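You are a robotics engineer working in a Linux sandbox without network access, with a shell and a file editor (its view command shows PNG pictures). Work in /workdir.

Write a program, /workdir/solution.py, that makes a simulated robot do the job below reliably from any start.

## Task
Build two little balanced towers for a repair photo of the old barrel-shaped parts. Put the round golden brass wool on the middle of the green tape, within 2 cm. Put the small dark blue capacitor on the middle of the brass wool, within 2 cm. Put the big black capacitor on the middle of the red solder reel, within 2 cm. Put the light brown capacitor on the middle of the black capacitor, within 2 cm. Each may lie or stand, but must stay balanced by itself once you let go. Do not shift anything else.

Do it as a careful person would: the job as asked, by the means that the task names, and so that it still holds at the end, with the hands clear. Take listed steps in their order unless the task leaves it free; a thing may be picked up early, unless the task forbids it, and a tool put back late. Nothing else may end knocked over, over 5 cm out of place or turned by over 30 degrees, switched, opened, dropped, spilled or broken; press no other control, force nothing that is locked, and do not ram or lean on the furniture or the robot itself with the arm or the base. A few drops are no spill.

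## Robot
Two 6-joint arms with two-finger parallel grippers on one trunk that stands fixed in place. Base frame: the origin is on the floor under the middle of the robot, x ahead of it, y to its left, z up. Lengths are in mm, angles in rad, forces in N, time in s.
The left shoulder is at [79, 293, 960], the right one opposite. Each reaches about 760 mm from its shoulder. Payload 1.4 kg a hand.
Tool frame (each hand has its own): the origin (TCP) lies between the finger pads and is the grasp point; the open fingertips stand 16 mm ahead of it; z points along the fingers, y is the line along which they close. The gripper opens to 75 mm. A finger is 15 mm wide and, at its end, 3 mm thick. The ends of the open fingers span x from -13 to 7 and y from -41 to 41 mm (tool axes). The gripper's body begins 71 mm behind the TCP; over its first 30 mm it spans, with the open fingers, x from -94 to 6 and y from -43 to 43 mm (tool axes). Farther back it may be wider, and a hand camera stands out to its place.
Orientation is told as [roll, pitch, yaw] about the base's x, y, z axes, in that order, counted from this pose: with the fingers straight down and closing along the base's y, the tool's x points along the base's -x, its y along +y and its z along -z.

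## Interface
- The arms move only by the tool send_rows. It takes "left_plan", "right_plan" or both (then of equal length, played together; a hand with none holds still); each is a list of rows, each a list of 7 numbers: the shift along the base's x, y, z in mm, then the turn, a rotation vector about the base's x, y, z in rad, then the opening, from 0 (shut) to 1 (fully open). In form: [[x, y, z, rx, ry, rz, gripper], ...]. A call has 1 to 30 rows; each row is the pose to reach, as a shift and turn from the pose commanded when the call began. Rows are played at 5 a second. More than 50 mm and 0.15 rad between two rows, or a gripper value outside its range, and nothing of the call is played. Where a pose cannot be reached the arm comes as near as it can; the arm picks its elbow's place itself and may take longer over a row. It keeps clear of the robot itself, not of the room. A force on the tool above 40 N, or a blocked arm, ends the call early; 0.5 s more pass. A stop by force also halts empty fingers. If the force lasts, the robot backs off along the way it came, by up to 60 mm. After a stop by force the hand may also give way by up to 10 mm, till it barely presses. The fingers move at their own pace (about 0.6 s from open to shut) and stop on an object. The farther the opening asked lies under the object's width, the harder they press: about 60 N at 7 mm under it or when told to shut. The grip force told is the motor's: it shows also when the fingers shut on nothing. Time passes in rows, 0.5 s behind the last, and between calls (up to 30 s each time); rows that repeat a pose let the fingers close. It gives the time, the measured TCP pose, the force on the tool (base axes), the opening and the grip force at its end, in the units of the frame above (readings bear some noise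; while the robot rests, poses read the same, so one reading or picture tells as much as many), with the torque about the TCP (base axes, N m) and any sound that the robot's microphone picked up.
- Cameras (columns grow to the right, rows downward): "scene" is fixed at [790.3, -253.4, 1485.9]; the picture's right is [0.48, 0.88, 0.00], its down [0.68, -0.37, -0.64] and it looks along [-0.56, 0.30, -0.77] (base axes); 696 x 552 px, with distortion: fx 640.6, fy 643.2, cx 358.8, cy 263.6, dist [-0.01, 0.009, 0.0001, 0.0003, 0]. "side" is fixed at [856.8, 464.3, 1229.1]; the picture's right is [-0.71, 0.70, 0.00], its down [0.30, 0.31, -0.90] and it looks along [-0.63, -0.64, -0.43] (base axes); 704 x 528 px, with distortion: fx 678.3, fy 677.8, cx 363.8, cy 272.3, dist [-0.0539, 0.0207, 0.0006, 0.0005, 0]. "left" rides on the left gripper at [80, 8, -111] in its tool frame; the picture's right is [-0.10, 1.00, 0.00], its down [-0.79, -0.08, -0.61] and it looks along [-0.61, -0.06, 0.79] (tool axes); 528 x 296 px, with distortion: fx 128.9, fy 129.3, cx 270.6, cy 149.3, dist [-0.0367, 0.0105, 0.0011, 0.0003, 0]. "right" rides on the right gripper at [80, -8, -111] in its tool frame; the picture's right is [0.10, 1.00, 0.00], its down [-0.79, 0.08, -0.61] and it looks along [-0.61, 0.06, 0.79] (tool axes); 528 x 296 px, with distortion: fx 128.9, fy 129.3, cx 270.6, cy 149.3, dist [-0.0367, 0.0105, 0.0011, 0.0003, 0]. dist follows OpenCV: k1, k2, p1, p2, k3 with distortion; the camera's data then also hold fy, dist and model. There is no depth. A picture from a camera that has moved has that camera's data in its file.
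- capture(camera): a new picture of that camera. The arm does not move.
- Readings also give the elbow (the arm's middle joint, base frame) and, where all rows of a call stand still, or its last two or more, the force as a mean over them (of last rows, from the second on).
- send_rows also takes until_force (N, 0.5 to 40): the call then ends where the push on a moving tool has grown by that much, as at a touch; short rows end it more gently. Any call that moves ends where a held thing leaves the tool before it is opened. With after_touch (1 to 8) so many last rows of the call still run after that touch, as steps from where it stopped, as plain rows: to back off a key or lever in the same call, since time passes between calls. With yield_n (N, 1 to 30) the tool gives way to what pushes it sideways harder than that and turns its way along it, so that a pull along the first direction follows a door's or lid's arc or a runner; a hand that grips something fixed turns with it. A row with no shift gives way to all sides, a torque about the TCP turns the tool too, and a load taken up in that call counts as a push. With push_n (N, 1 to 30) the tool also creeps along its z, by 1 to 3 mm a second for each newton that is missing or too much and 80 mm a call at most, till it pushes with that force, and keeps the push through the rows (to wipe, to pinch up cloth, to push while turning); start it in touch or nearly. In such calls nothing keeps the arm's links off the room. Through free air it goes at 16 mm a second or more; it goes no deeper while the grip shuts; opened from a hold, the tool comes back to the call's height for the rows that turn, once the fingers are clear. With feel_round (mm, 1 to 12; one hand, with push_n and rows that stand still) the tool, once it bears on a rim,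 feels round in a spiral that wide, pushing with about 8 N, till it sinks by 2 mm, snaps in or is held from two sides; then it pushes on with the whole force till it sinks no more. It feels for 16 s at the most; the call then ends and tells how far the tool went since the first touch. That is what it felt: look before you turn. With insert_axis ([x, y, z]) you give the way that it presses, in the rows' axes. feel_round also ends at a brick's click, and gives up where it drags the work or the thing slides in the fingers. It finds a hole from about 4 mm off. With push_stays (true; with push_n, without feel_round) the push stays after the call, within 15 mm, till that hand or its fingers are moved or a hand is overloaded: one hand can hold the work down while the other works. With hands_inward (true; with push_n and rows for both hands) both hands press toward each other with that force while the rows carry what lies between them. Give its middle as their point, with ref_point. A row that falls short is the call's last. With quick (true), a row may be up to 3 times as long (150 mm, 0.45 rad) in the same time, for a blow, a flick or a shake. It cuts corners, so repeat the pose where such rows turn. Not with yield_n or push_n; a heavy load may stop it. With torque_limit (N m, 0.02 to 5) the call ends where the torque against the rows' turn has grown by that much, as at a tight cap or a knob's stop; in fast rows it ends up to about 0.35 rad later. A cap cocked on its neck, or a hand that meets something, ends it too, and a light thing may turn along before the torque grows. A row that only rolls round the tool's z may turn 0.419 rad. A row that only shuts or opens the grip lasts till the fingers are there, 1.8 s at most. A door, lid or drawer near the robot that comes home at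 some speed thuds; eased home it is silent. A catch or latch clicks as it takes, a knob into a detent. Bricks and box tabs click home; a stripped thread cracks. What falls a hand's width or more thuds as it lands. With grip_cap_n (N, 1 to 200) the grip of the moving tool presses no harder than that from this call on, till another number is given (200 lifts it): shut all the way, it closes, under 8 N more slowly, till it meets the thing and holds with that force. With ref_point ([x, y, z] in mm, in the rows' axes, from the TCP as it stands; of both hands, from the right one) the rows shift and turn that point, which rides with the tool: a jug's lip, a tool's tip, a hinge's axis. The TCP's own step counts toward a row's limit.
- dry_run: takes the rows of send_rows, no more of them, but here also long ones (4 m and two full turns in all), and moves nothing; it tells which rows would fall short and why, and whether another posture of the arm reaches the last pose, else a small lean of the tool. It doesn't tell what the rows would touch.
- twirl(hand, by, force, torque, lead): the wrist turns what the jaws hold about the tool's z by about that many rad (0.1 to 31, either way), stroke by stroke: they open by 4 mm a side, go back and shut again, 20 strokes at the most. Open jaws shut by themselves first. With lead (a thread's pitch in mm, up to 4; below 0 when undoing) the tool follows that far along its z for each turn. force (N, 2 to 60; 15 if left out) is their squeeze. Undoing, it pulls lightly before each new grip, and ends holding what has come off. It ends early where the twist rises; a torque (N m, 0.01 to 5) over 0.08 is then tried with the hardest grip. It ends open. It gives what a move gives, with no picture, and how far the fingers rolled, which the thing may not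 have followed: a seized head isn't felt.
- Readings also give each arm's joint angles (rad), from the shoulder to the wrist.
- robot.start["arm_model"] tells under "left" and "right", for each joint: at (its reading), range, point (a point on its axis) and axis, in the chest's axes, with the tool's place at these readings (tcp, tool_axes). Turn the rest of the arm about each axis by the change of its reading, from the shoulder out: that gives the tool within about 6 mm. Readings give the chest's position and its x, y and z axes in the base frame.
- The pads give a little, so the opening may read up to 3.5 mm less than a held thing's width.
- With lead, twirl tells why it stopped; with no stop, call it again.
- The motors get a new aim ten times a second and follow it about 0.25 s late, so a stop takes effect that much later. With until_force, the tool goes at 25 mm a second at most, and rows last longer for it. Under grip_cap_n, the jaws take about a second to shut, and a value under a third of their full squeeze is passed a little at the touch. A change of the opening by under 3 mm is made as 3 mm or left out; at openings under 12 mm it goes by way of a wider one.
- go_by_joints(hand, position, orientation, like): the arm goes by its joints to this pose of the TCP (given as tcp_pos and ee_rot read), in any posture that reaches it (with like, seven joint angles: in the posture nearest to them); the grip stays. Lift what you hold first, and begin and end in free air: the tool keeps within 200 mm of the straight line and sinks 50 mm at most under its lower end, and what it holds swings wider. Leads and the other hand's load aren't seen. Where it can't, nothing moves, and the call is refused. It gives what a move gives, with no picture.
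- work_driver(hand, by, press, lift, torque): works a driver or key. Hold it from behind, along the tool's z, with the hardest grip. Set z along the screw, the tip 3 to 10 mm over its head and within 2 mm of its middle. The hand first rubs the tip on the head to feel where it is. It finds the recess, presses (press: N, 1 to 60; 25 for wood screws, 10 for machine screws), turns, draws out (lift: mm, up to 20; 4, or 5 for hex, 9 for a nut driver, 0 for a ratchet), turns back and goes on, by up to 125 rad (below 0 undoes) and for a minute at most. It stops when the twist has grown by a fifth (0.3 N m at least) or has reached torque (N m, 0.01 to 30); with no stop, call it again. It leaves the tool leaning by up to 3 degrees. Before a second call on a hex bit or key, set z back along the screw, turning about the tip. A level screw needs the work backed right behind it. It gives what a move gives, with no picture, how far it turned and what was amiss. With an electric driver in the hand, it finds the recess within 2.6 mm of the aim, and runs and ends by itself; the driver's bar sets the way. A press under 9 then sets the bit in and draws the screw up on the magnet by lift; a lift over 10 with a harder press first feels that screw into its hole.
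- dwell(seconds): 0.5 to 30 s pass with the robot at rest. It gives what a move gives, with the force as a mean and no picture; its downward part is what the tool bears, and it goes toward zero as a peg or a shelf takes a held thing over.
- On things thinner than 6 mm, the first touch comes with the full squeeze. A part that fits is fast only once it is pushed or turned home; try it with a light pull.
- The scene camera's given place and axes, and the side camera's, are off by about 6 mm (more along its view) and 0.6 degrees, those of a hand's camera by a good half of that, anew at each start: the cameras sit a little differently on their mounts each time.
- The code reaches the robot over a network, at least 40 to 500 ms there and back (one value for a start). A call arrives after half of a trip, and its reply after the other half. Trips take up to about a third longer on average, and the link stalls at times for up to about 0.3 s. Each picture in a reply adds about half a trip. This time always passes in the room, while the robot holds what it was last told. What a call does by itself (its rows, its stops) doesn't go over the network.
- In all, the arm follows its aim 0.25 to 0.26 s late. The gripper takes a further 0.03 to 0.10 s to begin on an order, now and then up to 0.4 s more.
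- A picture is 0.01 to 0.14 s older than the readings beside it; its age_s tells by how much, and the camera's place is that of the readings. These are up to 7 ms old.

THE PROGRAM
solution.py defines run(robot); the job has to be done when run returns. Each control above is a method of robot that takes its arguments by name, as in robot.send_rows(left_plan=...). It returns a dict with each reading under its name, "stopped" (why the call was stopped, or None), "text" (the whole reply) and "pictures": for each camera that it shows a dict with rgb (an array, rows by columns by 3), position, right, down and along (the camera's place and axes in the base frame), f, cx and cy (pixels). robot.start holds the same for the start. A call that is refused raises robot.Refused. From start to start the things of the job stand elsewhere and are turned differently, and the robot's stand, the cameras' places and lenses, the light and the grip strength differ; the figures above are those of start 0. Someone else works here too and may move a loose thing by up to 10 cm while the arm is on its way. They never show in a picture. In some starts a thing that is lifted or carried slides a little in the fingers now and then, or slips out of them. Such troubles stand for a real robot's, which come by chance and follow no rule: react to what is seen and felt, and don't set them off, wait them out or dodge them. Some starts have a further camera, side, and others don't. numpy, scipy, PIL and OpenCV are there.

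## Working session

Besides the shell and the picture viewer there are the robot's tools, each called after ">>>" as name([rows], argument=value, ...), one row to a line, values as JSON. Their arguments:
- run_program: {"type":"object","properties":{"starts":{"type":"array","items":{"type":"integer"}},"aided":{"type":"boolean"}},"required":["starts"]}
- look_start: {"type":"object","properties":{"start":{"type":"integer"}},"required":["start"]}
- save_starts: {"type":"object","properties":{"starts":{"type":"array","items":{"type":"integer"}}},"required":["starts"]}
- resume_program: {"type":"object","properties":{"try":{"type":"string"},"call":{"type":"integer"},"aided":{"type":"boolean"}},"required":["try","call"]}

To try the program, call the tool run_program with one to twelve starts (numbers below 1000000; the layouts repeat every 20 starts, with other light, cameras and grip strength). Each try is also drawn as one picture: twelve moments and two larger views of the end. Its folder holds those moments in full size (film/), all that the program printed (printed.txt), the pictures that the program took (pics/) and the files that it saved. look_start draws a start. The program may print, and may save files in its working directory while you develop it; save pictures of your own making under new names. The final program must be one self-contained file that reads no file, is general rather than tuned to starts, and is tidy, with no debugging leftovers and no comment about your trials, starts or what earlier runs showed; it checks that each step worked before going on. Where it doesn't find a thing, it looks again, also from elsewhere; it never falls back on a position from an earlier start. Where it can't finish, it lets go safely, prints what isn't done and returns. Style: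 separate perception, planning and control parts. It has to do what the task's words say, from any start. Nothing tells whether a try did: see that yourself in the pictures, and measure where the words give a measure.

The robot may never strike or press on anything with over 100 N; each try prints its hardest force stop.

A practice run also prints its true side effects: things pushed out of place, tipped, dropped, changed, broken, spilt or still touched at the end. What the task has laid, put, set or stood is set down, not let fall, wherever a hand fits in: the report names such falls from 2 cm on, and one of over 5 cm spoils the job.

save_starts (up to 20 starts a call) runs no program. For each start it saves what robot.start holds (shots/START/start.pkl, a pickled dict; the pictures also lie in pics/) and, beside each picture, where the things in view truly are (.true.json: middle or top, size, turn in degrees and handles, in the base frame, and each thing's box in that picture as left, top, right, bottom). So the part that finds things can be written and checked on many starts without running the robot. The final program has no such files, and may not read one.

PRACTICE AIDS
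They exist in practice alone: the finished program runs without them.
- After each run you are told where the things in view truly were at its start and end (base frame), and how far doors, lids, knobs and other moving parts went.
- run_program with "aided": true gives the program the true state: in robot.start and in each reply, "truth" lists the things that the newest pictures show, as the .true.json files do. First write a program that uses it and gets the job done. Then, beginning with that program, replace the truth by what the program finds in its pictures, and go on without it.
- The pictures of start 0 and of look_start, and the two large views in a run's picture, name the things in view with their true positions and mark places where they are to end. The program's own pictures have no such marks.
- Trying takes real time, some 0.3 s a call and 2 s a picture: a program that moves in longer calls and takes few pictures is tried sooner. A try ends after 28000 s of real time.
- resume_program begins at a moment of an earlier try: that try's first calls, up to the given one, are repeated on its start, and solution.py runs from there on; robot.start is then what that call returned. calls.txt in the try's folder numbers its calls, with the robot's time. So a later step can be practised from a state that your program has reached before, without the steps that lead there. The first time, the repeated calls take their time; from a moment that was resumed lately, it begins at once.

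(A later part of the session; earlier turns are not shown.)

```bash
cd /workdir; ls; wc -l src/*; cat src/a_head.py
```

```text
an1.py
an2.py
an3.py
an4.py
an5.py
an6.py
an7.py
crops.py
dev.py
edges.pkl
edges.txt
explib.py
gmean.pkl
mont.py
o1.txt
o2.txt
pics
runs
shots
solution.py
src
start0
starts.txt
t_find.py
v
  120 src/a_head.py
  275 src/b_see.py
   65 src/c_find.py
   61 src/kin.py
  113 src/vis.py
  634 total
"""Build two towers: tape, brass wool, blue capacitor; reel, black capacitor, brown capacitor.

Lengths are in mm and angles in rad. The parts are: geometry, perception, planning, control.
"""
from collections import namedtuple
from itertools import product

import cv2
import numpy as np
from scipy.ndimage import map_coordinates
from scipy.optimize import least_squares, minimize
from scipy.spatial.transform import Rotation as Rot

# ======================================================================================
# Geometry: poses, the things of the job and the gripper
# ======================================================================================

UP = np.array([0.0, 0.0, 1.0])
FINGERS_DOWN = np.diag([-1.0, 1.0, -1.0])
BENCH = 780.0
HANDS = ("left", "right")
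STEPS = (("wool", "tape"), ("blue", "wool"), ("black", "reel"), ("brown", "black"))


def wrap(angle, period=2 * np.pi):
    return (angle + period / 2) % period - period / 2


def turn(axis, angle):
    return Rot.from_rotvec(np.multiply.outer(angle, axis)).as_matrix()


def spin(rotvec):
    return Rot.from_rotvec(rotvec).as_matrix()


def rotvec(matrix):
    return Rot.from_matrix(matrix).as_rotvec()


def lying(yaw, roll=0.0):
    """Axes of a capacitor on its side: z along the barrel, the stripe on top at roll 0."""
    return Rot.from_euler("ZXY", [yaw, roll, np.pi / 2]).as_matrix()


def tool_axes(heading, lean):
    """Tool axes with a level closing line, the fingers leaning toward the heading."""
    return turn(UP, heading) @ turn([0.0, 1.0, 0.0], -lean) @ FINGERS_DOWN


class Pose(namedtuple("Pose", "p R")):
    """A place and three axes (the columns of R)."""

    def __matmul__(self, other):
        return Pose(self.p + self.R @ other.p, self.R @ other.R)

    def inverse(self):
        return Pose(-self.p @ self.R, self.R.T)

    def apply(self, points):
        return self.p + np.asarray(points) @ self.R.T

    def shifted(self, shift):
        return Pose(self.p + shift, self.R)

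    def nudged(self, change):
        return Pose(self.p + change[:3], spin(change[3:]) @ self.R)

    def minus(self, other):
        return np.concatenate([self.p - other.p, rotvec(self.R @ other.R.T)])


# A thing is a few cylinders along its own z. The colours serve only to find it.
Part = namedtuple("Part", "radius low high wall top ring_colour hole ring stripe offset",
                  defaults=(None, None, 0.0, 0.0, 0.0, 0.0))
Kind = namedtuple("Kind", "title parts below above radius length")
MAT, WHITE, SHADE = (68, 66, 72), (235, 235, 235), (60, 45, 38)


def capacitor(title, radius, length, stripe, lead_gap, colour, dome=()):
    end = length / 2
    body = Part(radius, -end, end, colour, colour, (95, 95, 100), ring=0.78 * radius, stripe=stripe)
    leads = [Part(0.55, -end - 3.5, 0.0, (170, 170, 170), offset=s * lead_gap / 2) for s in (-1, 1)]
    return Kind(title, (body, *leads, *dome), radius, radius, radius, length)


KINDS = {
    "tape": Kind("green tape", (
        Part(31.1, -9.5, 9.5, (50, 135, 60), (125, 210, 130), (240, 230, 205), 16.8, 20.2),), 9.5, 9.5, 31.0, 0.0),
    "reel": Kind("red reel", (
        Part(28.0, -14.0, -11.5, (185, 45, 50)),
        Part(24.0, -14.0, 11.0, (165, 140, 140), hole=8.0),
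        Part(28.0, 11.0, 13.5, (200, 50, 55), (240, 95, 100), hole=8.0)), 14.0, 14.0, 28.0, 0.0),
    "wool": Kind("brass wool", (
        Part(21.0, -12.0, 4.0, (90, 65, 35), (125, 95, 55)),
        Part(18.0, 0.0, 12.0, (150, 115, 60))), 12.0, 12.0, 21.0, 0.0),
    "brown": capacitor("light brown capacitor", 9.0, 28.0, 2.5, 7.5, (220, 190, 140),
                       [Part(6.0, 0.0, 16.5, (150, 140, 140))]),
    "black": capacitor("big black capacitor", 11.0, 33.6, 3.0, 9.5, (62, 62, 62)),
    "blue": capacitor("dark blue capacitor", 8.0, 24.6, 2.4, 7.0, (55, 58, 92)),
}

# The left gripper in its tool frame, fully open; the right one is its mirror image.
OPEN_WIDTH, FINGERTIP = 75.0, 16.0
LEFT_MOUNT = Pose(np.array([80.35, 7.9, -110.9]), Rot.from_euler("xyz", [-37.75, 0, 95.6], True).as_matrix())
# Its straight edges: the finger they ride on (0: the body), then both ends.
GRIPPER_EDGES = np.array([
    (-1, 5.2, -41.8, 10.0, 5.0, -45.0, -5.7), (-1, 4.8, -46.4, -9.7, 5.1, -62.6, -50.8),
    (-1, 5.5, -37.6, 4.7, 10.8, -37.4, -54.6), (-1, -8.1, -37.2, 13.8, -47.5, -37.5, -42.2),
    (-1, 6.2, -61.1, -60.5, 6.3, -43.1, -60.5), (-1, -0.1, -45.2, -57.9, -20.7, -45.4, -58.1),
    (-1, -1.3, -66.8, -58.1, -51.1, -67.5, -58.0), (1, 1.1, 36.6, 13.5, -34.5, 37.5, -31.8),
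    (1, 7.4, 37.6, 0.1, 15.8, 37.4, -61.0), (1, 4.9, 46.5, -10.0, 4.8, 60.8, -44.3),
    (1, 6.0, 61.0, -48.5, 5.8, 61.5, -61.8), (1, 5.7, 28.2, -63.0, 6.8, 58.6, -61.5),
    (1, 5.9, 34.0, -67.6, 6.1, 60.6, -68.1), (1, -6.8, 69.1, -63.8, -45.8, 69.4, -63.8),
    (0, 3.8, -23.4, -78.8, 3.9, 23.4, -78.9), (0, 2.0, -18.4, -83.5, 2.0, -9.4, -83.5),
    (0, 2.1, 17.0, -83.5, 2.1, 26.3, -83.8), (0, 2.0, -17.9, -88.3, 2.0, -8.9, -88.4),
    (0, 2.0, -1.0, -88.4, 2.1, 9.4, -88.4), (0, 2.1, 17.0, -88.3, 2.0, 25.4, -88.4),
    (0, -35.9, -26.6, -86.5, -36.0, -26.1, -98.7), (0, -36.0, 27.6, -87.7, -36.1, 27.0, -99.3),
    (0, -10.1, -33.4, -87.1, -51.5, -33.9, -86.9), (0, -9.3, 35.8, -86.8, -55.6, 34.8, -87.2),
])
```

```bash
cd /workdir; cat src/b_see.py
```

```text
from a_head import *
# ======================================================================================
# Perception: pictures, and matching the things' shapes to them
# ======================================================================================

SECTORS = 8
INNER, STRIPE, BOTTOM, RING, TOP, LABELS = range(SECTORS, SECTORS + 6)
SUBPIXELS = np.array([[i + 0.5, 3 * i % 7 + 0.5] for i in range(7)]) / 7 - 0.5
Body = namedtuple("Body", "name pose")
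Fit = namedtuple("Fit", "pose covariance score noise")


class View:
    """A picture, its lens, the camera's pose (axes: right, down, along) and what hides parts of it."""

    def __init__(self, camera, picture):
        self.camera = camera
        self.rgb = np.asarray(picture["rgb"], np.float32)
        axes = np.column_stack([picture[key] for key in ("right", "down", "along")])
        self.pose = Pose(np.array(picture["position"], float), Rot.from_matrix(axes).as_matrix())
        self.f = picture["f"]
        self.lens = np.array([[self.f, 0, picture["cx"]], [0, picture.get("fy", self.f), picture["cy"]], [0, 0, 1]])
        self.dist = np.array(picture.get("dist", np.zeros(5)), float)
        self.size = np.array(self.rgb.shape[1::-1])
        self.hidden = np.zeros(self.rgb.shape[:2], np.uint8)

    def project(self, points, pose=None):
        pose = pose or self.pose
        local = (np.reshape(points, (-1, 3)) - pose.p) @ pose.R
        flat = np.clip(local[:, :2] / np.maximum(local[:, 2:], 1.0), -3, 3)
        flat = np.column_stack([flat, np.ones(len(flat))])
        return cv2.projectPoints(flat, np.zeros(3), np.zeros(3), self.lens, self.dist)[0][:, 0]

    def rays(self, pixels):
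        flat = cv2.undistortPoints(np.reshape(pixels, (-1, 1, 2)).astype(np.float32), self.lens, self.dist)[:, 0]
        return np.column_stack([flat, np.ones(len(flat))]) @ self.pose.R.T

    def on_level(self, pixels, height):
        rays = self.rays(pixels)
        return self.pose.p + rays * (height - self.pose.p[2]) / np.minimum(rays[:, 2:], -1e-3)

    def pixel_size(self, point):
        return max((point - self.pose.p) @ self.pose.R[:, 2], 1.0) / self.f

    def box(self, body):
        angles = np.arange(12) * np.pi / 6
        circle = np.column_stack([np.cos(angles), np.sin(angles), np.zeros(12)])
        rims = [part.radius * circle + end * UP for part in KINDS[body.name].parts for end in (part.low, part.high)]
        pixels = self.project(body.pose.apply(np.vstack(rims)))
        return pixels.min(0), pixels.max(0)

    def shows(self, body):
        low, high = self.box(body)
        return (self.pixel_size(body.pose.p) * self.f > 45 and np.max(high - low) < 150
                and np.all(low > -0.2 * (high - low)) and np.all(high < self.size + 0.2 * (high - low)))

    def hide(self, corners, value=1):
        outline = np.round(self.project(corners) * 4).astype(np.int32)
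        cv2.fillPoly(self.hidden, [outline], value, shift=2)


def cast(body, eye, rays):
    """Depth and surface label where each ray meets a body. Wall labels run on smoothly round it."""
    origin = ((eye - body.pose.p) @ body.pose.R).astype(np.float32)
    direction = body.pose.R.T.astype(np.float32) @ rays
    depth = np.full(rays.shape[1], np.inf, np.float32)
    label = np.zeros_like(depth)
    level = np.maximum(direction[0] ** 2 + direction[1] ** 2, 1e-9)
    for index, part in enumerate(KINDS[body.name].parts):
        ox, oy = origin[0], origin[1] - part.offset
        middle = -(ox * direction[0] + oy * direction[1]) / level
        miss = (ox * ox + oy * oy) / level - middle * middle
        hit = np.flatnonzero(miss * level < part.radius ** 2)
        (dx, dy, dz), middle, miss, scale = direction[:, hit], middle[hit], miss[hit], level[hit]
        half = np.sqrt(np.maximum(part.radius ** 2 / scale - miss, 0))
        ends = (np.array([[part.low], [part.high]], np.float32) - origin[2]) / np.where(dz == 0, 1e-9, dz)
        t = np.maximum(ends.min(0), middle - half)
        on_end = t > middle - half
        radius = np.hypot(ox + t * dx, oy + t * dy)
        inside = on_end & (radius < part.hole)
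        t = np.where(inside, middle + np.sqrt(np.maximum(part.hole ** 2 / scale - miss, 0)), t)
        x, y = ox + t * dx, oy + t * dy
        surface = np.minimum(np.arctan2(y, -x) * (SECTORS / 2 / np.pi) % SECTORS, SECTORS - 1e-3)
        surface[(x < 0) & (np.abs(y) < part.stripe)] = STRIPE
        surface = np.where(on_end, np.where(dz > 0, BOTTOM, np.where(radius < part.ring, RING, TOP)), surface)
        surface[inside] = INNER
        front = (t > 0) & (t < np.minimum(ends.max(0), middle + half)) & (t < depth[hit])
        depth[hit[front]], label[hit[front]] = t[front], surface[front] + index * LABELS
    return depth, label


def palette(name):
    return np.array([colour for part in KINDS[name].parts for colour in [part.wall] * SECTORS + [
        SHADE, WHITE, 0.6 * np.array(part.wall), part.ring_colour or part.wall, part.top or part.wall]], np.float32)


class Patch:
    """The pixels round one body, in which it can be drawn among its neighbours."""

    def __init__(self, view, body, others=(), margin=5):
        low, high = view.box(body)
        self.view, self.name = view, body.name
        self.low = np.clip(np.floor(low - margin), 0, view.size - 2).astype(int)
        self.high = np.clip(np.ceil(high + margin + 1), self.low + 2, view.size).astype(int)
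        self.window = np.s_[self.low[1]:self.high[1], self.low[0]:self.high[0]]
        self.shape = tuple(self.high - self.low)[::-1]
        self.pixels = np.mgrid[self.window].reshape(2, -1)[::-1].T
        self.rays = view.rays(self.pixels[:, None] + SUBPIXELS).T.astype(np.float32, order="C")
        self.depth = np.full(self.rays.shape[1], np.inf, np.float32)
        self.label = np.zeros_like(self.depth)
        self.colours = palette(body.name)
        self.own = len(self.colours)
        for other in others:
            low, high = view.box(other)
            if other.name != body.name and np.all(low < self.high) and np.all(high > self.low):
                depth, label = cast(other, view.pose.p, self.rays)
                self.label = np.where(depth < self.depth, label + len(self.colours), self.label)
                self.depth = np.minimum(depth, self.depth)
                self.colours = np.vstack([self.colours, palette(other.name)])

    def coverage(self, pose):
        """Share of each pixel (rows) that each surface (columns) takes, with the body at this pose."""
        depth, label = cast(Body(self.name, pose), self.view.pose.p, self.rays)
        hit = np.flatnonzero(np.isfinite(np.minimum(depth, self.depth)))
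        label = np.where(depth < self.depth, label, self.label)[hit]
        first = label.astype(int)
        second = np.where(first % LABELS == SECTORS - 1, first + 1 - SECTORS, np.minimum(first + 1, first + np.ceil(label - first).astype(int)))
        row, cells = hit // len(SUBPIXELS) * len(self.colours), len(self.pixels) * len(self.colours)
        total = np.bincount(row + first, 1 - (label - first), cells) + np.bincount(row + second, label - first, cells)
        return total.reshape(len(self.pixels), -1).astype(np.float32) / len(SUBPIXELS)

    def soften(self, layers, blur):
        layers = np.ascontiguousarray(layers, np.float32).reshape(*self.shape, -1)
        return cv2.GaussianBlur(layers, (0, 0), blur).reshape(len(self.pixels), -1)

    def near_body(self, coverage, margin):
        body = (coverage[:, :self.own].sum(1) > 0.2).astype(np.uint8).reshape(self.shape)
        return cv2.dilate(body, cv2.getStructuringElement(cv2.MORPH_ELLIPSE, (2 * margin + 1,) * 2))

    def template(self, pose):
        coverage = self.coverage(pose)
        return self.soften(MAT + coverage @ (self.colours - np.float32(MAT)), 0.8).reshape(*self.shape, 3)


def likeness(correlation, gain):
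    """A correlation, marked down where the contrast is far from the expected one."""
    return correlation * np.clip(np.minimum(gain / 0.5, 2.0 / np.maximum(gain, 1e-3)), 0, 1)


def match(view, body, reach, others=()):
    """Likeness of the picture to the body for each shift of up to reach pixels."""
    patch = Patch(view, body, others, margin=3)
    (x0, y0), (x1, y1) = patch.low, patch.high + 2 * reach
    image = cv2.copyMakeBorder(view.rgb, *[reach] * 4, cv2.BORDER_CONSTANT, value=MAT)[y0:y1, x0:x1]
    template = patch.template(body.pose)
    template -= template.mean((0, 1))
    gain = cv2.matchTemplate(image, template, cv2.TM_CCOEFF) / ((template ** 2).sum() + 1)
    return likeness(cv2.matchTemplate(image, template, cv2.TM_CCOEFF_NORMED), gain)


def best_shift(view, body, scores):
    """The body moved across the picture to the peak of a match, and the peak's height."""
    peak = np.array(np.unravel_index(scores.argmax(), scores.shape)[::-1]) - len(scores) // 2
    ray = view.rays(view.project(body.pose.p) + peak)[0]
    place = view.pose.p + ray * np.linalg.norm(body.pose.p - view.pose.p) / np.linalg.norm(ray)
    return Body(body.name, Pose(place, body.pose.R)), scores.max()


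def fit(view, body, moves, spread, others=(), rounds=6, held=False, debug=None):
    """Refine a body's pose along the given moves (rows: shift and turn), all its surface colours free.

    Gives the pose, the covariance of the moves and how like the body the picture is there.
    """
    def posed(amounts):
        return body.pose.nudged(amounts @ moves)

    pixel, amounts, blur = view.pixel_size(body.pose.p), np.zeros(len(moves)), 0.7
    sight_line = (body.pose.p - view.pose.p) / np.linalg.norm(body.pose.p - view.pose.p)
    across = np.linalg.norm(np.cross(moves[:, :3], sight_line), axis=1) / pixel
    steps = 0.5 / (across + 0.1 * np.linalg.norm(moves[:, :3], axis=1) / pixel + 14 * np.linalg.norm(moves[:, 3:], axis=1))
    prior = np.append((steps / spread) ** 2, 0.15)
    for count in range(rounds):
        if count in (0, 2):
            patch = Patch(view, Body(body.name, posed(amounts)), others)
            image = view.rgb[patch.window].reshape(-1, 3)
            region = patch.near_body(patch.coverage(posed(amounts)), 3) * (view.hidden[patch.window] <= held)
            region, trust, whiten = region.ravel().astype(float), 1.0, np.eye(3) / 12
            ramp = (patch.pixels - patch.pixels.mean(0)) / np.ptp(patch.pixels, axis=0)
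            ramp = np.column_stack([np.ones(len(ramp)), ramp, ramp ** 2, ramp.prod(1)])
            if region.sum() < 20:
                return None
        weight = (region * trust)[:, None]
        coverage = patch.coverage(posed(amounts))
        used = coverage.sum(0) > 0.3

        def design(cover, softness):
            cover = patch.soften(cover[:, used], softness)
            return np.hstack([cover, (1 - cover.sum(1, keepdims=True)) * ramp])

        basis = design(coverage, blur)
        solve = np.linalg.solve(basis.T @ (basis * weight) + 0.02 * np.eye(basis.shape[1]), (basis * weight).T)
        target = image - np.average(image, 0, weight[:, 0])
        colours = solve @ target
        residual = target - basis @ colours
        noise = residual.T @ (residual * weight) / weight.sum()
        whiten = np.linalg.cholesky(np.linalg.inv(noise + (0.1 * np.trace(noise) + 4) * np.eye(3)))
        slopes = [design(patch.coverage(posed(amounts + step)), blur) - design(patch.coverage(posed(amounts - step)), blur)
                  for step in np.diag(steps)] + [2 * (design(coverage, blur + 0.1) - basis)]
        slopes = [slope @ colours / 2 for slope in slopes]
        slopes = np.array([((slope - basis @ (solve @ slope)) @ whiten * np.sqrt(weight / 4)).ravel() for slope in slopes])
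        information = slopes @ slopes.T
        pull = slopes @ (residual @ whiten * np.sqrt(weight / 4)).ravel() - prior * np.append(amounts / steps, 10 * (blur - 0.7))
        change = np.linalg.solve(information + np.diag(prior + 0.02), pull)
        change /= max(1.0, np.abs(change[:-1]).max() / 3)
        amounts, blur = amounts + change[:-1] * steps, np.clip(blur + 0.1 * change[-1], 0.4, 1.5)
        trust = 1 / (1 + ((residual @ whiten) ** 2).sum(1) / 9)
        if count > 1 and np.abs(change[:-1]).max() < 0.15:
            break
    if debug is not None: debug.append(np.hstack([a.reshape(*patch.shape,3) for a in(image,(image-residual)*region[:,None],128+2*residual*region[:,None])]))
    covariance = np.linalg.inv(information + np.diag(0.05 * prior))[:-1, :-1] * np.outer(steps, steps)
    expected = patch.template(posed(amounts)).reshape(-1, 3)[region > 0]
    expected, found = expected - expected.mean(0), image[region > 0] - image[region > 0].mean(0)
    shared, power = (expected * found).sum(), (expected ** 2).sum() + 1
    score = likeness(shared / np.sqrt(power * (found ** 2).sum() + 1), shared / power)
    return Fit(posed(amounts), covariance, score, np.sqrt(np.trace(noise) / 3))


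def gripper_mirror(hand):
    return np.diag([1.0, 1.0 if hand == "left" else -1.0, 1.0])


def nominal_mount(hand):
    mirror = gripper_mirror(hand)
    return Pose(mirror @ LEFT_MOUNT.p, mirror @ LEFT_MOUNT.R @ np.diag([mirror[1, 1], 1, 1]))


def hide_gripper(view, tool, width):
    """Mark what the gripper hides: 1 where only the pads are in the way, 2 elsewhere."""
    view.hidden[:] = 0
    for side in (-1, 1):
        pad = [(7, -1, 19), (-9, -1, 18), (-64, -1, -32), (-30, 0, -62), (15, 0, -62)]
        back = [(7, 0, 19), (7, 5, 19), (7, 10, -8), (7, 26, -46), (7, 28, -62), (7, 28, -70), (-50, 34, -66),
                (-20, 4, -62), (13, 0, -62)]
        for value, corners in enumerate((pad, back), 1):
            view.hide(tool.apply((np.array(corners) + [0, width / 2, 0]) * [1, side, 1]), value)
    view.hide(tool.apply([(7, -44, -61), (7, 44, -61), (7, 44, -88), (-20, 34, -170), (-20, -34, -170), (7, -44, -88)]), 2)


def fit_mount(hand, shots):
    """Where the hand camera truly sits, from the gripper's edges in some (view, opening) pairs."""
    mirror, nominal = gripper_mirror(hand), nominal_mount(hand)
    along = np.linspace(0, 1, 12)[:, None]
    prepared = []
    for view, width in shots:
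        grey = cv2.GaussianBlur(np.log(view.rgb.mean(2) + 15), (0, 0), 0.7)
        points = GRIPPER_EDGES[:, None, 1:4] * (1 - along) + GRIPPER_EDGES[:, None, 4:] * along
        points[..., 1] += GRIPPER_EDGES[:, :1] * (width - OPEN_WIDTH) / 2
        prepared.append((view, points @ mirror, [cv2.Sobel(grey, cv2.CV_32F, *order) / 8 for order in ((1, 0), (0, 1))]))

    def cost(change):
        mount, total = nominal.nudged(change), 0.0
        for view, points, gradients in prepared:
            pixels = view.project(points, mount).reshape(len(points), -1, 2)
            run = pixels[:, -1] - pixels[:, 0]
            length = np.linalg.norm(run, axis=1, keepdims=True)
            gx, gy = (map_coordinates(g, [pixels[..., 1], pixels[..., 0]], order=1) for g in gradients)
            contrast = np.abs(np.clip((gx * run[:, 1:] - gy * run[:, :1]) / length, -0.15, 0.15).mean(1))
            total += np.sqrt((contrast + 0.003) * length[:, 0]).sum()
        return 0.05 * ((change / ([2.5] * 3 + [0.004] * 3)) ** 2).sum() - total

    grid = [np.append(nominal.R @ shift, np.zeros(3)) for shift in product(range(-9, 10), range(-9, 10), range(-6, 7, 3))]
    simplex = np.vstack([np.zeros(6), np.diag([1.0] * 3 + [0.004] * 3)])
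    fits = [minimize(cost, guess, method="Nelder-Mead", options={"initial_simplex": guess + simplex, "xatol": 0.03, "fatol": 0.002})
            for guess in sorted(grid, key=cost)[:3]]
    return nominal.nudged(min(fits, key=lambda result: result.fun).x)
```

```bash
cd /workdir; cat src/c_find.py src/kin.py dev.py explib.py t_find.py
```

```text
from b_see import *
WORK_AREA = ((230.0, 720.0), (-400.0, 400.0))
LEVEL_MOVES = np.eye(6)[[0, 1, 5]]
TILE = 125.0


def resting(name, x, y, level, yaw=0.0, roll=0.0):
    kind = KINDS[name]
    return Body(name, Pose(np.array([x, y, level + kind.below]), lying(yaw, roll) if kind.length else np.eye(3)))


def reversed_body(body):
    return Body(body.name, Pose(body.pose.p, turn(UP, np.pi) @ body.pose.R @ turn(UP, -2 * roll_of(body.pose))))


def yaw_of(pose):
    return np.arctan2(pose.R[1, 2], pose.R[0, 2])


def roll_of(pose):
    return np.arctan2(pose.R[2, 1], -pose.R[2, 0])


def candidates(view, name, spots, others, rolls=(0.0,), keep=4):
    """Best fits of a thing near some spots (x, y, level, reach), the likeliest first."""
    kind, peaks = KINDS[name], []
    yaws = np.arange(10) * np.pi / 10 if kind.length else [0.0]
    for (x, y, level, reach), yaw, roll in product(spots, yaws, rolls if kind.length else [0.0]):
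        body = resting(name, x, y, level, yaw, roll)
        if not view.shows(body):
            continue
        scores = match(view, body, int(min(reach / view.pixel_size(body.pose.p), 90)), others)
        for _ in range(2):
            moved, score = best_shift(view, body, scores)
            place = view.on_level(view.project(moved.pose.p), body.pose.p[2])[0]
            if np.abs(place - body.pose.p).max() < 1.5 * reach:
                peaks.append((score, Body(name, Pose(place, body.pose.R))))
            cv2.circle(scores, cv2.minMaxLoc(scores)[3], 12, 0, -1)
    tried, found = [], []
    for score, body in sorted(peaks, key=lambda peak: -peak[0]):
        if len(tried) == keep or score < 0.35:
            break
        if any(np.linalg.norm(body.pose.p - place) < 15 for place in tried) or overlaps(body, others):
            continue
        tried.append(body.pose.p)
        fits = [fit(view, option, LEVEL_MOVES, np.array([6, 6, 0.3]), others, rounds=8)
                for option in ([body, reversed_body(body)] if kind.length else [body])]
        if all(fits):
            found.append(min(fits, key=lambda result: result.noise))
    return sorted(found, key=lambda result: -result.score)


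def overlaps(body, others):
    kind = KINDS[body.name]
    for other in others:
        offset, theirs = body.pose.p - other.pose.p, KINDS[other.name]
        if (other.name != body.name and np.linalg.norm(offset[:2]) < kind.radius + theirs.radius - 3
                and -kind.above - theirs.below + 5 < offset[2] < kind.below + theirs.above - 5):
            return True
    return False


def bench_spots(level):
    xs, ys = (np.linspace(low + TILE / 2, high - TILE / 2, int(np.ceil((high - low) / TILE))) for low, high in WORK_AREA)
    return [(x, y, level, 0.8 * TILE) for x in xs for y in ys]
import numpy as np
from scipy.spatial.transform import Rotation as Rot
UP=np.array([0.,0,1])
def wrap(a, period=2*np.pi):
    return (a + period / 2) % period - period / 2
def turn(axis, angle):
    return Rot.from_rotvec(np.multiply.outer(angle, axis)).as_matrix()
class Kinematics:
    """Forward and closed-form inverse kinematics of one arm, from the robot's own arm model."""

    JOINTS = [0, 1, 3, 4, 5, 6]

    def __init__(self, model, chest):
        self.at = np.array(model["at"])[self.JOINTS]
        self.limits = np.array(model["range"])[self.JOINTS]
        self.points = np.array(model["point"])[self.JOINTS] + chest
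        self.axes = np.array(model["axis"], float)[self.JOINTS]
        self.axes /= np.linalg.norm(self.axes, axis=1, keepdims=True)
        self.tcp = np.array(model["tcp"]) + chest
        self.tool = Rot.from_matrix(np.array(model["tool_axes"]).T).as_matrix()
        self.base = self.points[0]
        side, swing, roll = self.axes[1], self.axes[4], self.axes[5]
        wrist = self.points[5] + roll * ((self.points[4] - self.points[5]) @ roll)
        self.wrist_in_tool = self.tool.T @ (wrist - self.tcp)
        ahead = np.cross(side, UP)
        self.azimuth = np.arctan2(ahead[1], ahead[0])
        chain = np.vstack([self.points[1:4], wrist]) - self.base
        chain = chain @ ahead + 1j * chain[:, 2]
        self.shoulder, self.links = chain[0], np.diff(chain)
        self.wrist_frame = np.column_stack([side, swing, np.cross(side, swing)])
        third = self.wrist_frame[:, 2]
        self.roll_sign = np.sign(roll @ third)
        self.swing_offset = np.arcsin(self.roll_sign * roll @ side)

    def forward(self, q):
        p, R = self.tcp, self.tool
        for j in reversed(range(6)):
            T = turn(self.axes[j], q[j] - self.at[j])
            p, R = self.points[j] + T @ (p - self.points[j]), T @ R
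        return p, R

    def inverse(self, p, R):
        """Joint angles for one pose or many, and the reach left over in mm (below 0: too far)."""
        w = p + R @ self.wrist_in_tool - self.base
        pan = wrap(np.arctan2(w[..., 1], w[..., 0]) - self.azimuth)
        rest = turn(UP, -pan) @ R @ self.tool.T @ turn(self.axes[4], self.swing_offset)
        M = self.wrist_frame.T @ rest @ self.wrist_frame
        pitch = np.arctan2(-M[..., 1, 2], M[..., 2, 2])
        swing = np.arcsin(np.clip(M[..., 0, 2], -1, 1)) - self.swing_offset
        roll = np.arctan2(-M[..., 0, 1], M[..., 0, 0]) * self.roll_sign
        span = (np.hypot(w[..., 0], w[..., 1]) + 1j * w[..., 2]
                - self.links[2] * np.exp(-1j * pitch) - self.shoulder)
        upper, fore, dist = abs(self.links[0]), abs(self.links[1]), abs(span)
        lift = np.arccos(np.clip((upper**2 + dist**2 - fore**2) / (2 * upper * dist), -1, 1))
        bend = np.arccos(np.clip((dist**2 - upper**2 - fore**2) / (2 * upper * fore), -1, 1))
        first = np.angle(self.links[0]) - np.angle(span) - lift
        second = bend - np.angle(self.links[0] / self.links[1])
        change = np.stack([pan * self.axes[0, 2], first, second, pitch - first - second, swing, roll], -1)
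        q = self.at + change
        q[..., 5] = wrap(q[..., 5])
        return q, upper + fore - dist
import sys; sys.path.insert(0,'src')
import pickle,json,glob,numpy as np,cv2
np.set_printoptions(precision=2,suppress=True,linewidth=200)
SH={'tape':'insulating tape','reel':'reel of solder wire','wool':'brass wool','black':'big black capacitor','blue':'dark blue capacitor','brown':'bulged brown capacitor'}
def load(i):
    s=pickle.load(open(f'shots/{i}/start.pkl','rb')); T={}
    for f in glob.glob(f'shots/{i}/pics/*.true.json'):
        for t in json.load(open(f))['things']: T[t['name']]=t
    return s,T
def tpose(T,n):
    t=T[SH[n]]; c=np.array(t['centre'],float); y=np.radians(t['yaw']); cs,sn=np.cos(y),np.sin(y)
    off={'reel':(-10.5,-7.5),'black':(2,0),'blue':(1.7,0),'brown':(0,0)}.get(n,(0,0))
    c[:2]+=[cs*off[0]-sn*off[1],sn*off[0]+cs*off[1]]
    c[2]+={'tape':.5,'wool':-2.3}.get(n,0)
    return c,y
def sheet(ims,path,cols=4,w=480):
    ims=[cv2.resize(np.clip(i,0,255).astype(np.uint8),(w,w//3),interpolation=cv2.INTER_NEAREST) for i in ims]
    while len(ims)%cols: ims.append(ims[0]*0)
    cv2.imwrite(path,np.vstack([np.hstack(ims[i:i+cols]) for i in range(0,len(ims),cols)])[...,::-1])
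def truebody(T,n):
    from a_head import Pose,lying,KINDS
    from b_see import Body
    c,y=tpose(T,n)
    if T[SH[n]]['foot_top_z'][0]==780: c[2]=780+KINDS[n].below
    return Body(n,Pose(c,lying(y) if KINDS[n].length else np.eye(3)))
import numpy as np, time, pickle
from scipy.spatial.transform import Rotation as Rot
np.set_printoptions(precision=1,suppress=True,linewidth=200)
R0=np.diag([-1.,1,-1])
def rpy2R(a): return Rot.from_euler('xyz',a).as_matrix()@R0
def down(yaw,pitch=0): return Rot.from_euler('ZY',[yaw,pitch]).as_matrix()@R0
SH={'wool':'brass wool','tape':'insulating tape','blue':'dark blue capacitor','black':'big black capacitor','reel':'reel of solder wire','brown':'bulged brown capacitor'}
class X:
    def __init__(s,robot):
        s.r=robot; s.last=robot.start; s.T={}; s.up(robot.start); s.g={h:robot.start[h+'_gripper_width']/75 for h in('left','right')}; s.log=[]
    def up(s,r):
        s.last={**s.last,**r}
        for t in r.get('truth') or []: s.T[t['name']]=t
        return r
    def t(s,n): return s.T[SH[n]]
    def c(s,n): return np.array(s.t(n)['centre'])
    def show(s,*ns):
        for n in ns:
            t=s.t(n); print('   T',n,t['centre'],t['size'],'yaw',t['yaw'],'tilt',t['tilt'],t['foot_top_z'])
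    def p(s,h): return np.array(s.last[h+'_tcp_pos'],float)
    def R(s,h): return rpy2R(s.last[h+'_ee_rot'])
    def st(s,h,tag=''):
        l=s.last; print(tag,h,'t',l['clock'],s.p(h),np.degrees(l[h+'_ee_rot']),'F',l[h+'_wrist_force'],'w',l[h+'_gripper_width'],'gf',l[h+'_grasp_force'],'stop',l.get('stopped'))
    def rel(s,h,d,rv=(0,0,0),g=None,step=30,rstep=0.12,hold=0,**kw):
        d=np.array(d,float); rv=np.array(rv,float)
        n=int(max(1,np.ceil(np.linalg.norm(d)/step),np.ceil(np.linalg.norm(rv)/rstep))); n=min(n,30-hold)
        if g is not None: s.g[h]=g
        rows=[[*map(float,d*k/n),*map(float,rv*k/n),float(s.g[h])] for k in range(1,n+1)]
        rows+=[rows[-1]]*hold
        return s.up(s.r.send_rows(**{h+'_plan':rows},**kw))
    def go(s,h,p,R=None,it=2,**kw):
        for i in range(it):
            rv=(0,0,0) if R is None else Rot.from_matrix(R@s.R(h).T).as_rotvec()
            s.rel(h,np.array(p)-s.p(h),rv,**kw); s.st(h,' go%d'%i)
    def cap(s,c,tag=''):
        r=s.up(s.r.capture(camera=c)); s.log.append((tag,c,r)); return r
    def save(s): pickle.dump(s.log,open('log.pkl','wb'))
def wrap(a,per=2*np.pi): return (a+per/2)%per-per/2
from dev import *; from c_find import *; import time
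cv2.setNumThreads(1)
cam=sys.argv[1]; R=[]
for i in range(int(sys.argv[2]),int(sys.argv[3])):
    s,T=load(i)
    if cam not in s['pictures']: print(i,'no',cam); continue
    v=View(cam,s['pictures'][cam]); t0=time.time(); others=[]; line=''
    for n in KINDS:
        tb=truebody(T,n); c=candidates(v,n,bench_spots(780),others)
        d=[np.linalg.norm((a.pose.p-tb.pose.p)[:2]) for a in c]
        good=[a for a,e in zip(c,d) if e<28]; bad=[a.score for a,e in zip(c,d) if e>=28]
        g=good[0].score if good else 0; dy=np.degrees(wrap(yaw_of(good[0].pose)-yaw_of(tb.pose))) if good and KINDS[n].length else 0
        R.append((i,n,g,max(bad+[0]),dy))
        if g<max(bad+[0])+.08 or abs(dy)>8: print(i,n,'%.2f %.2f %.0f'%R[-1][2:],[a.pose.p.round() for a,e in zip(c,d) if e>=28][:1])
        if good: others.append(Body(n,good[0].pose))
print('t',time.time()-t0)
for n in KINDS:
    a=np.array([r[2:] for r in R if r[1]==n]); print(n,'true',np.percentile(a[:,0],[0,10,50]),'false',np.percentile(a[:,1],[50,90,100]),'yaw',np.percentile(abs(a[:,2]),[50,90]))
```

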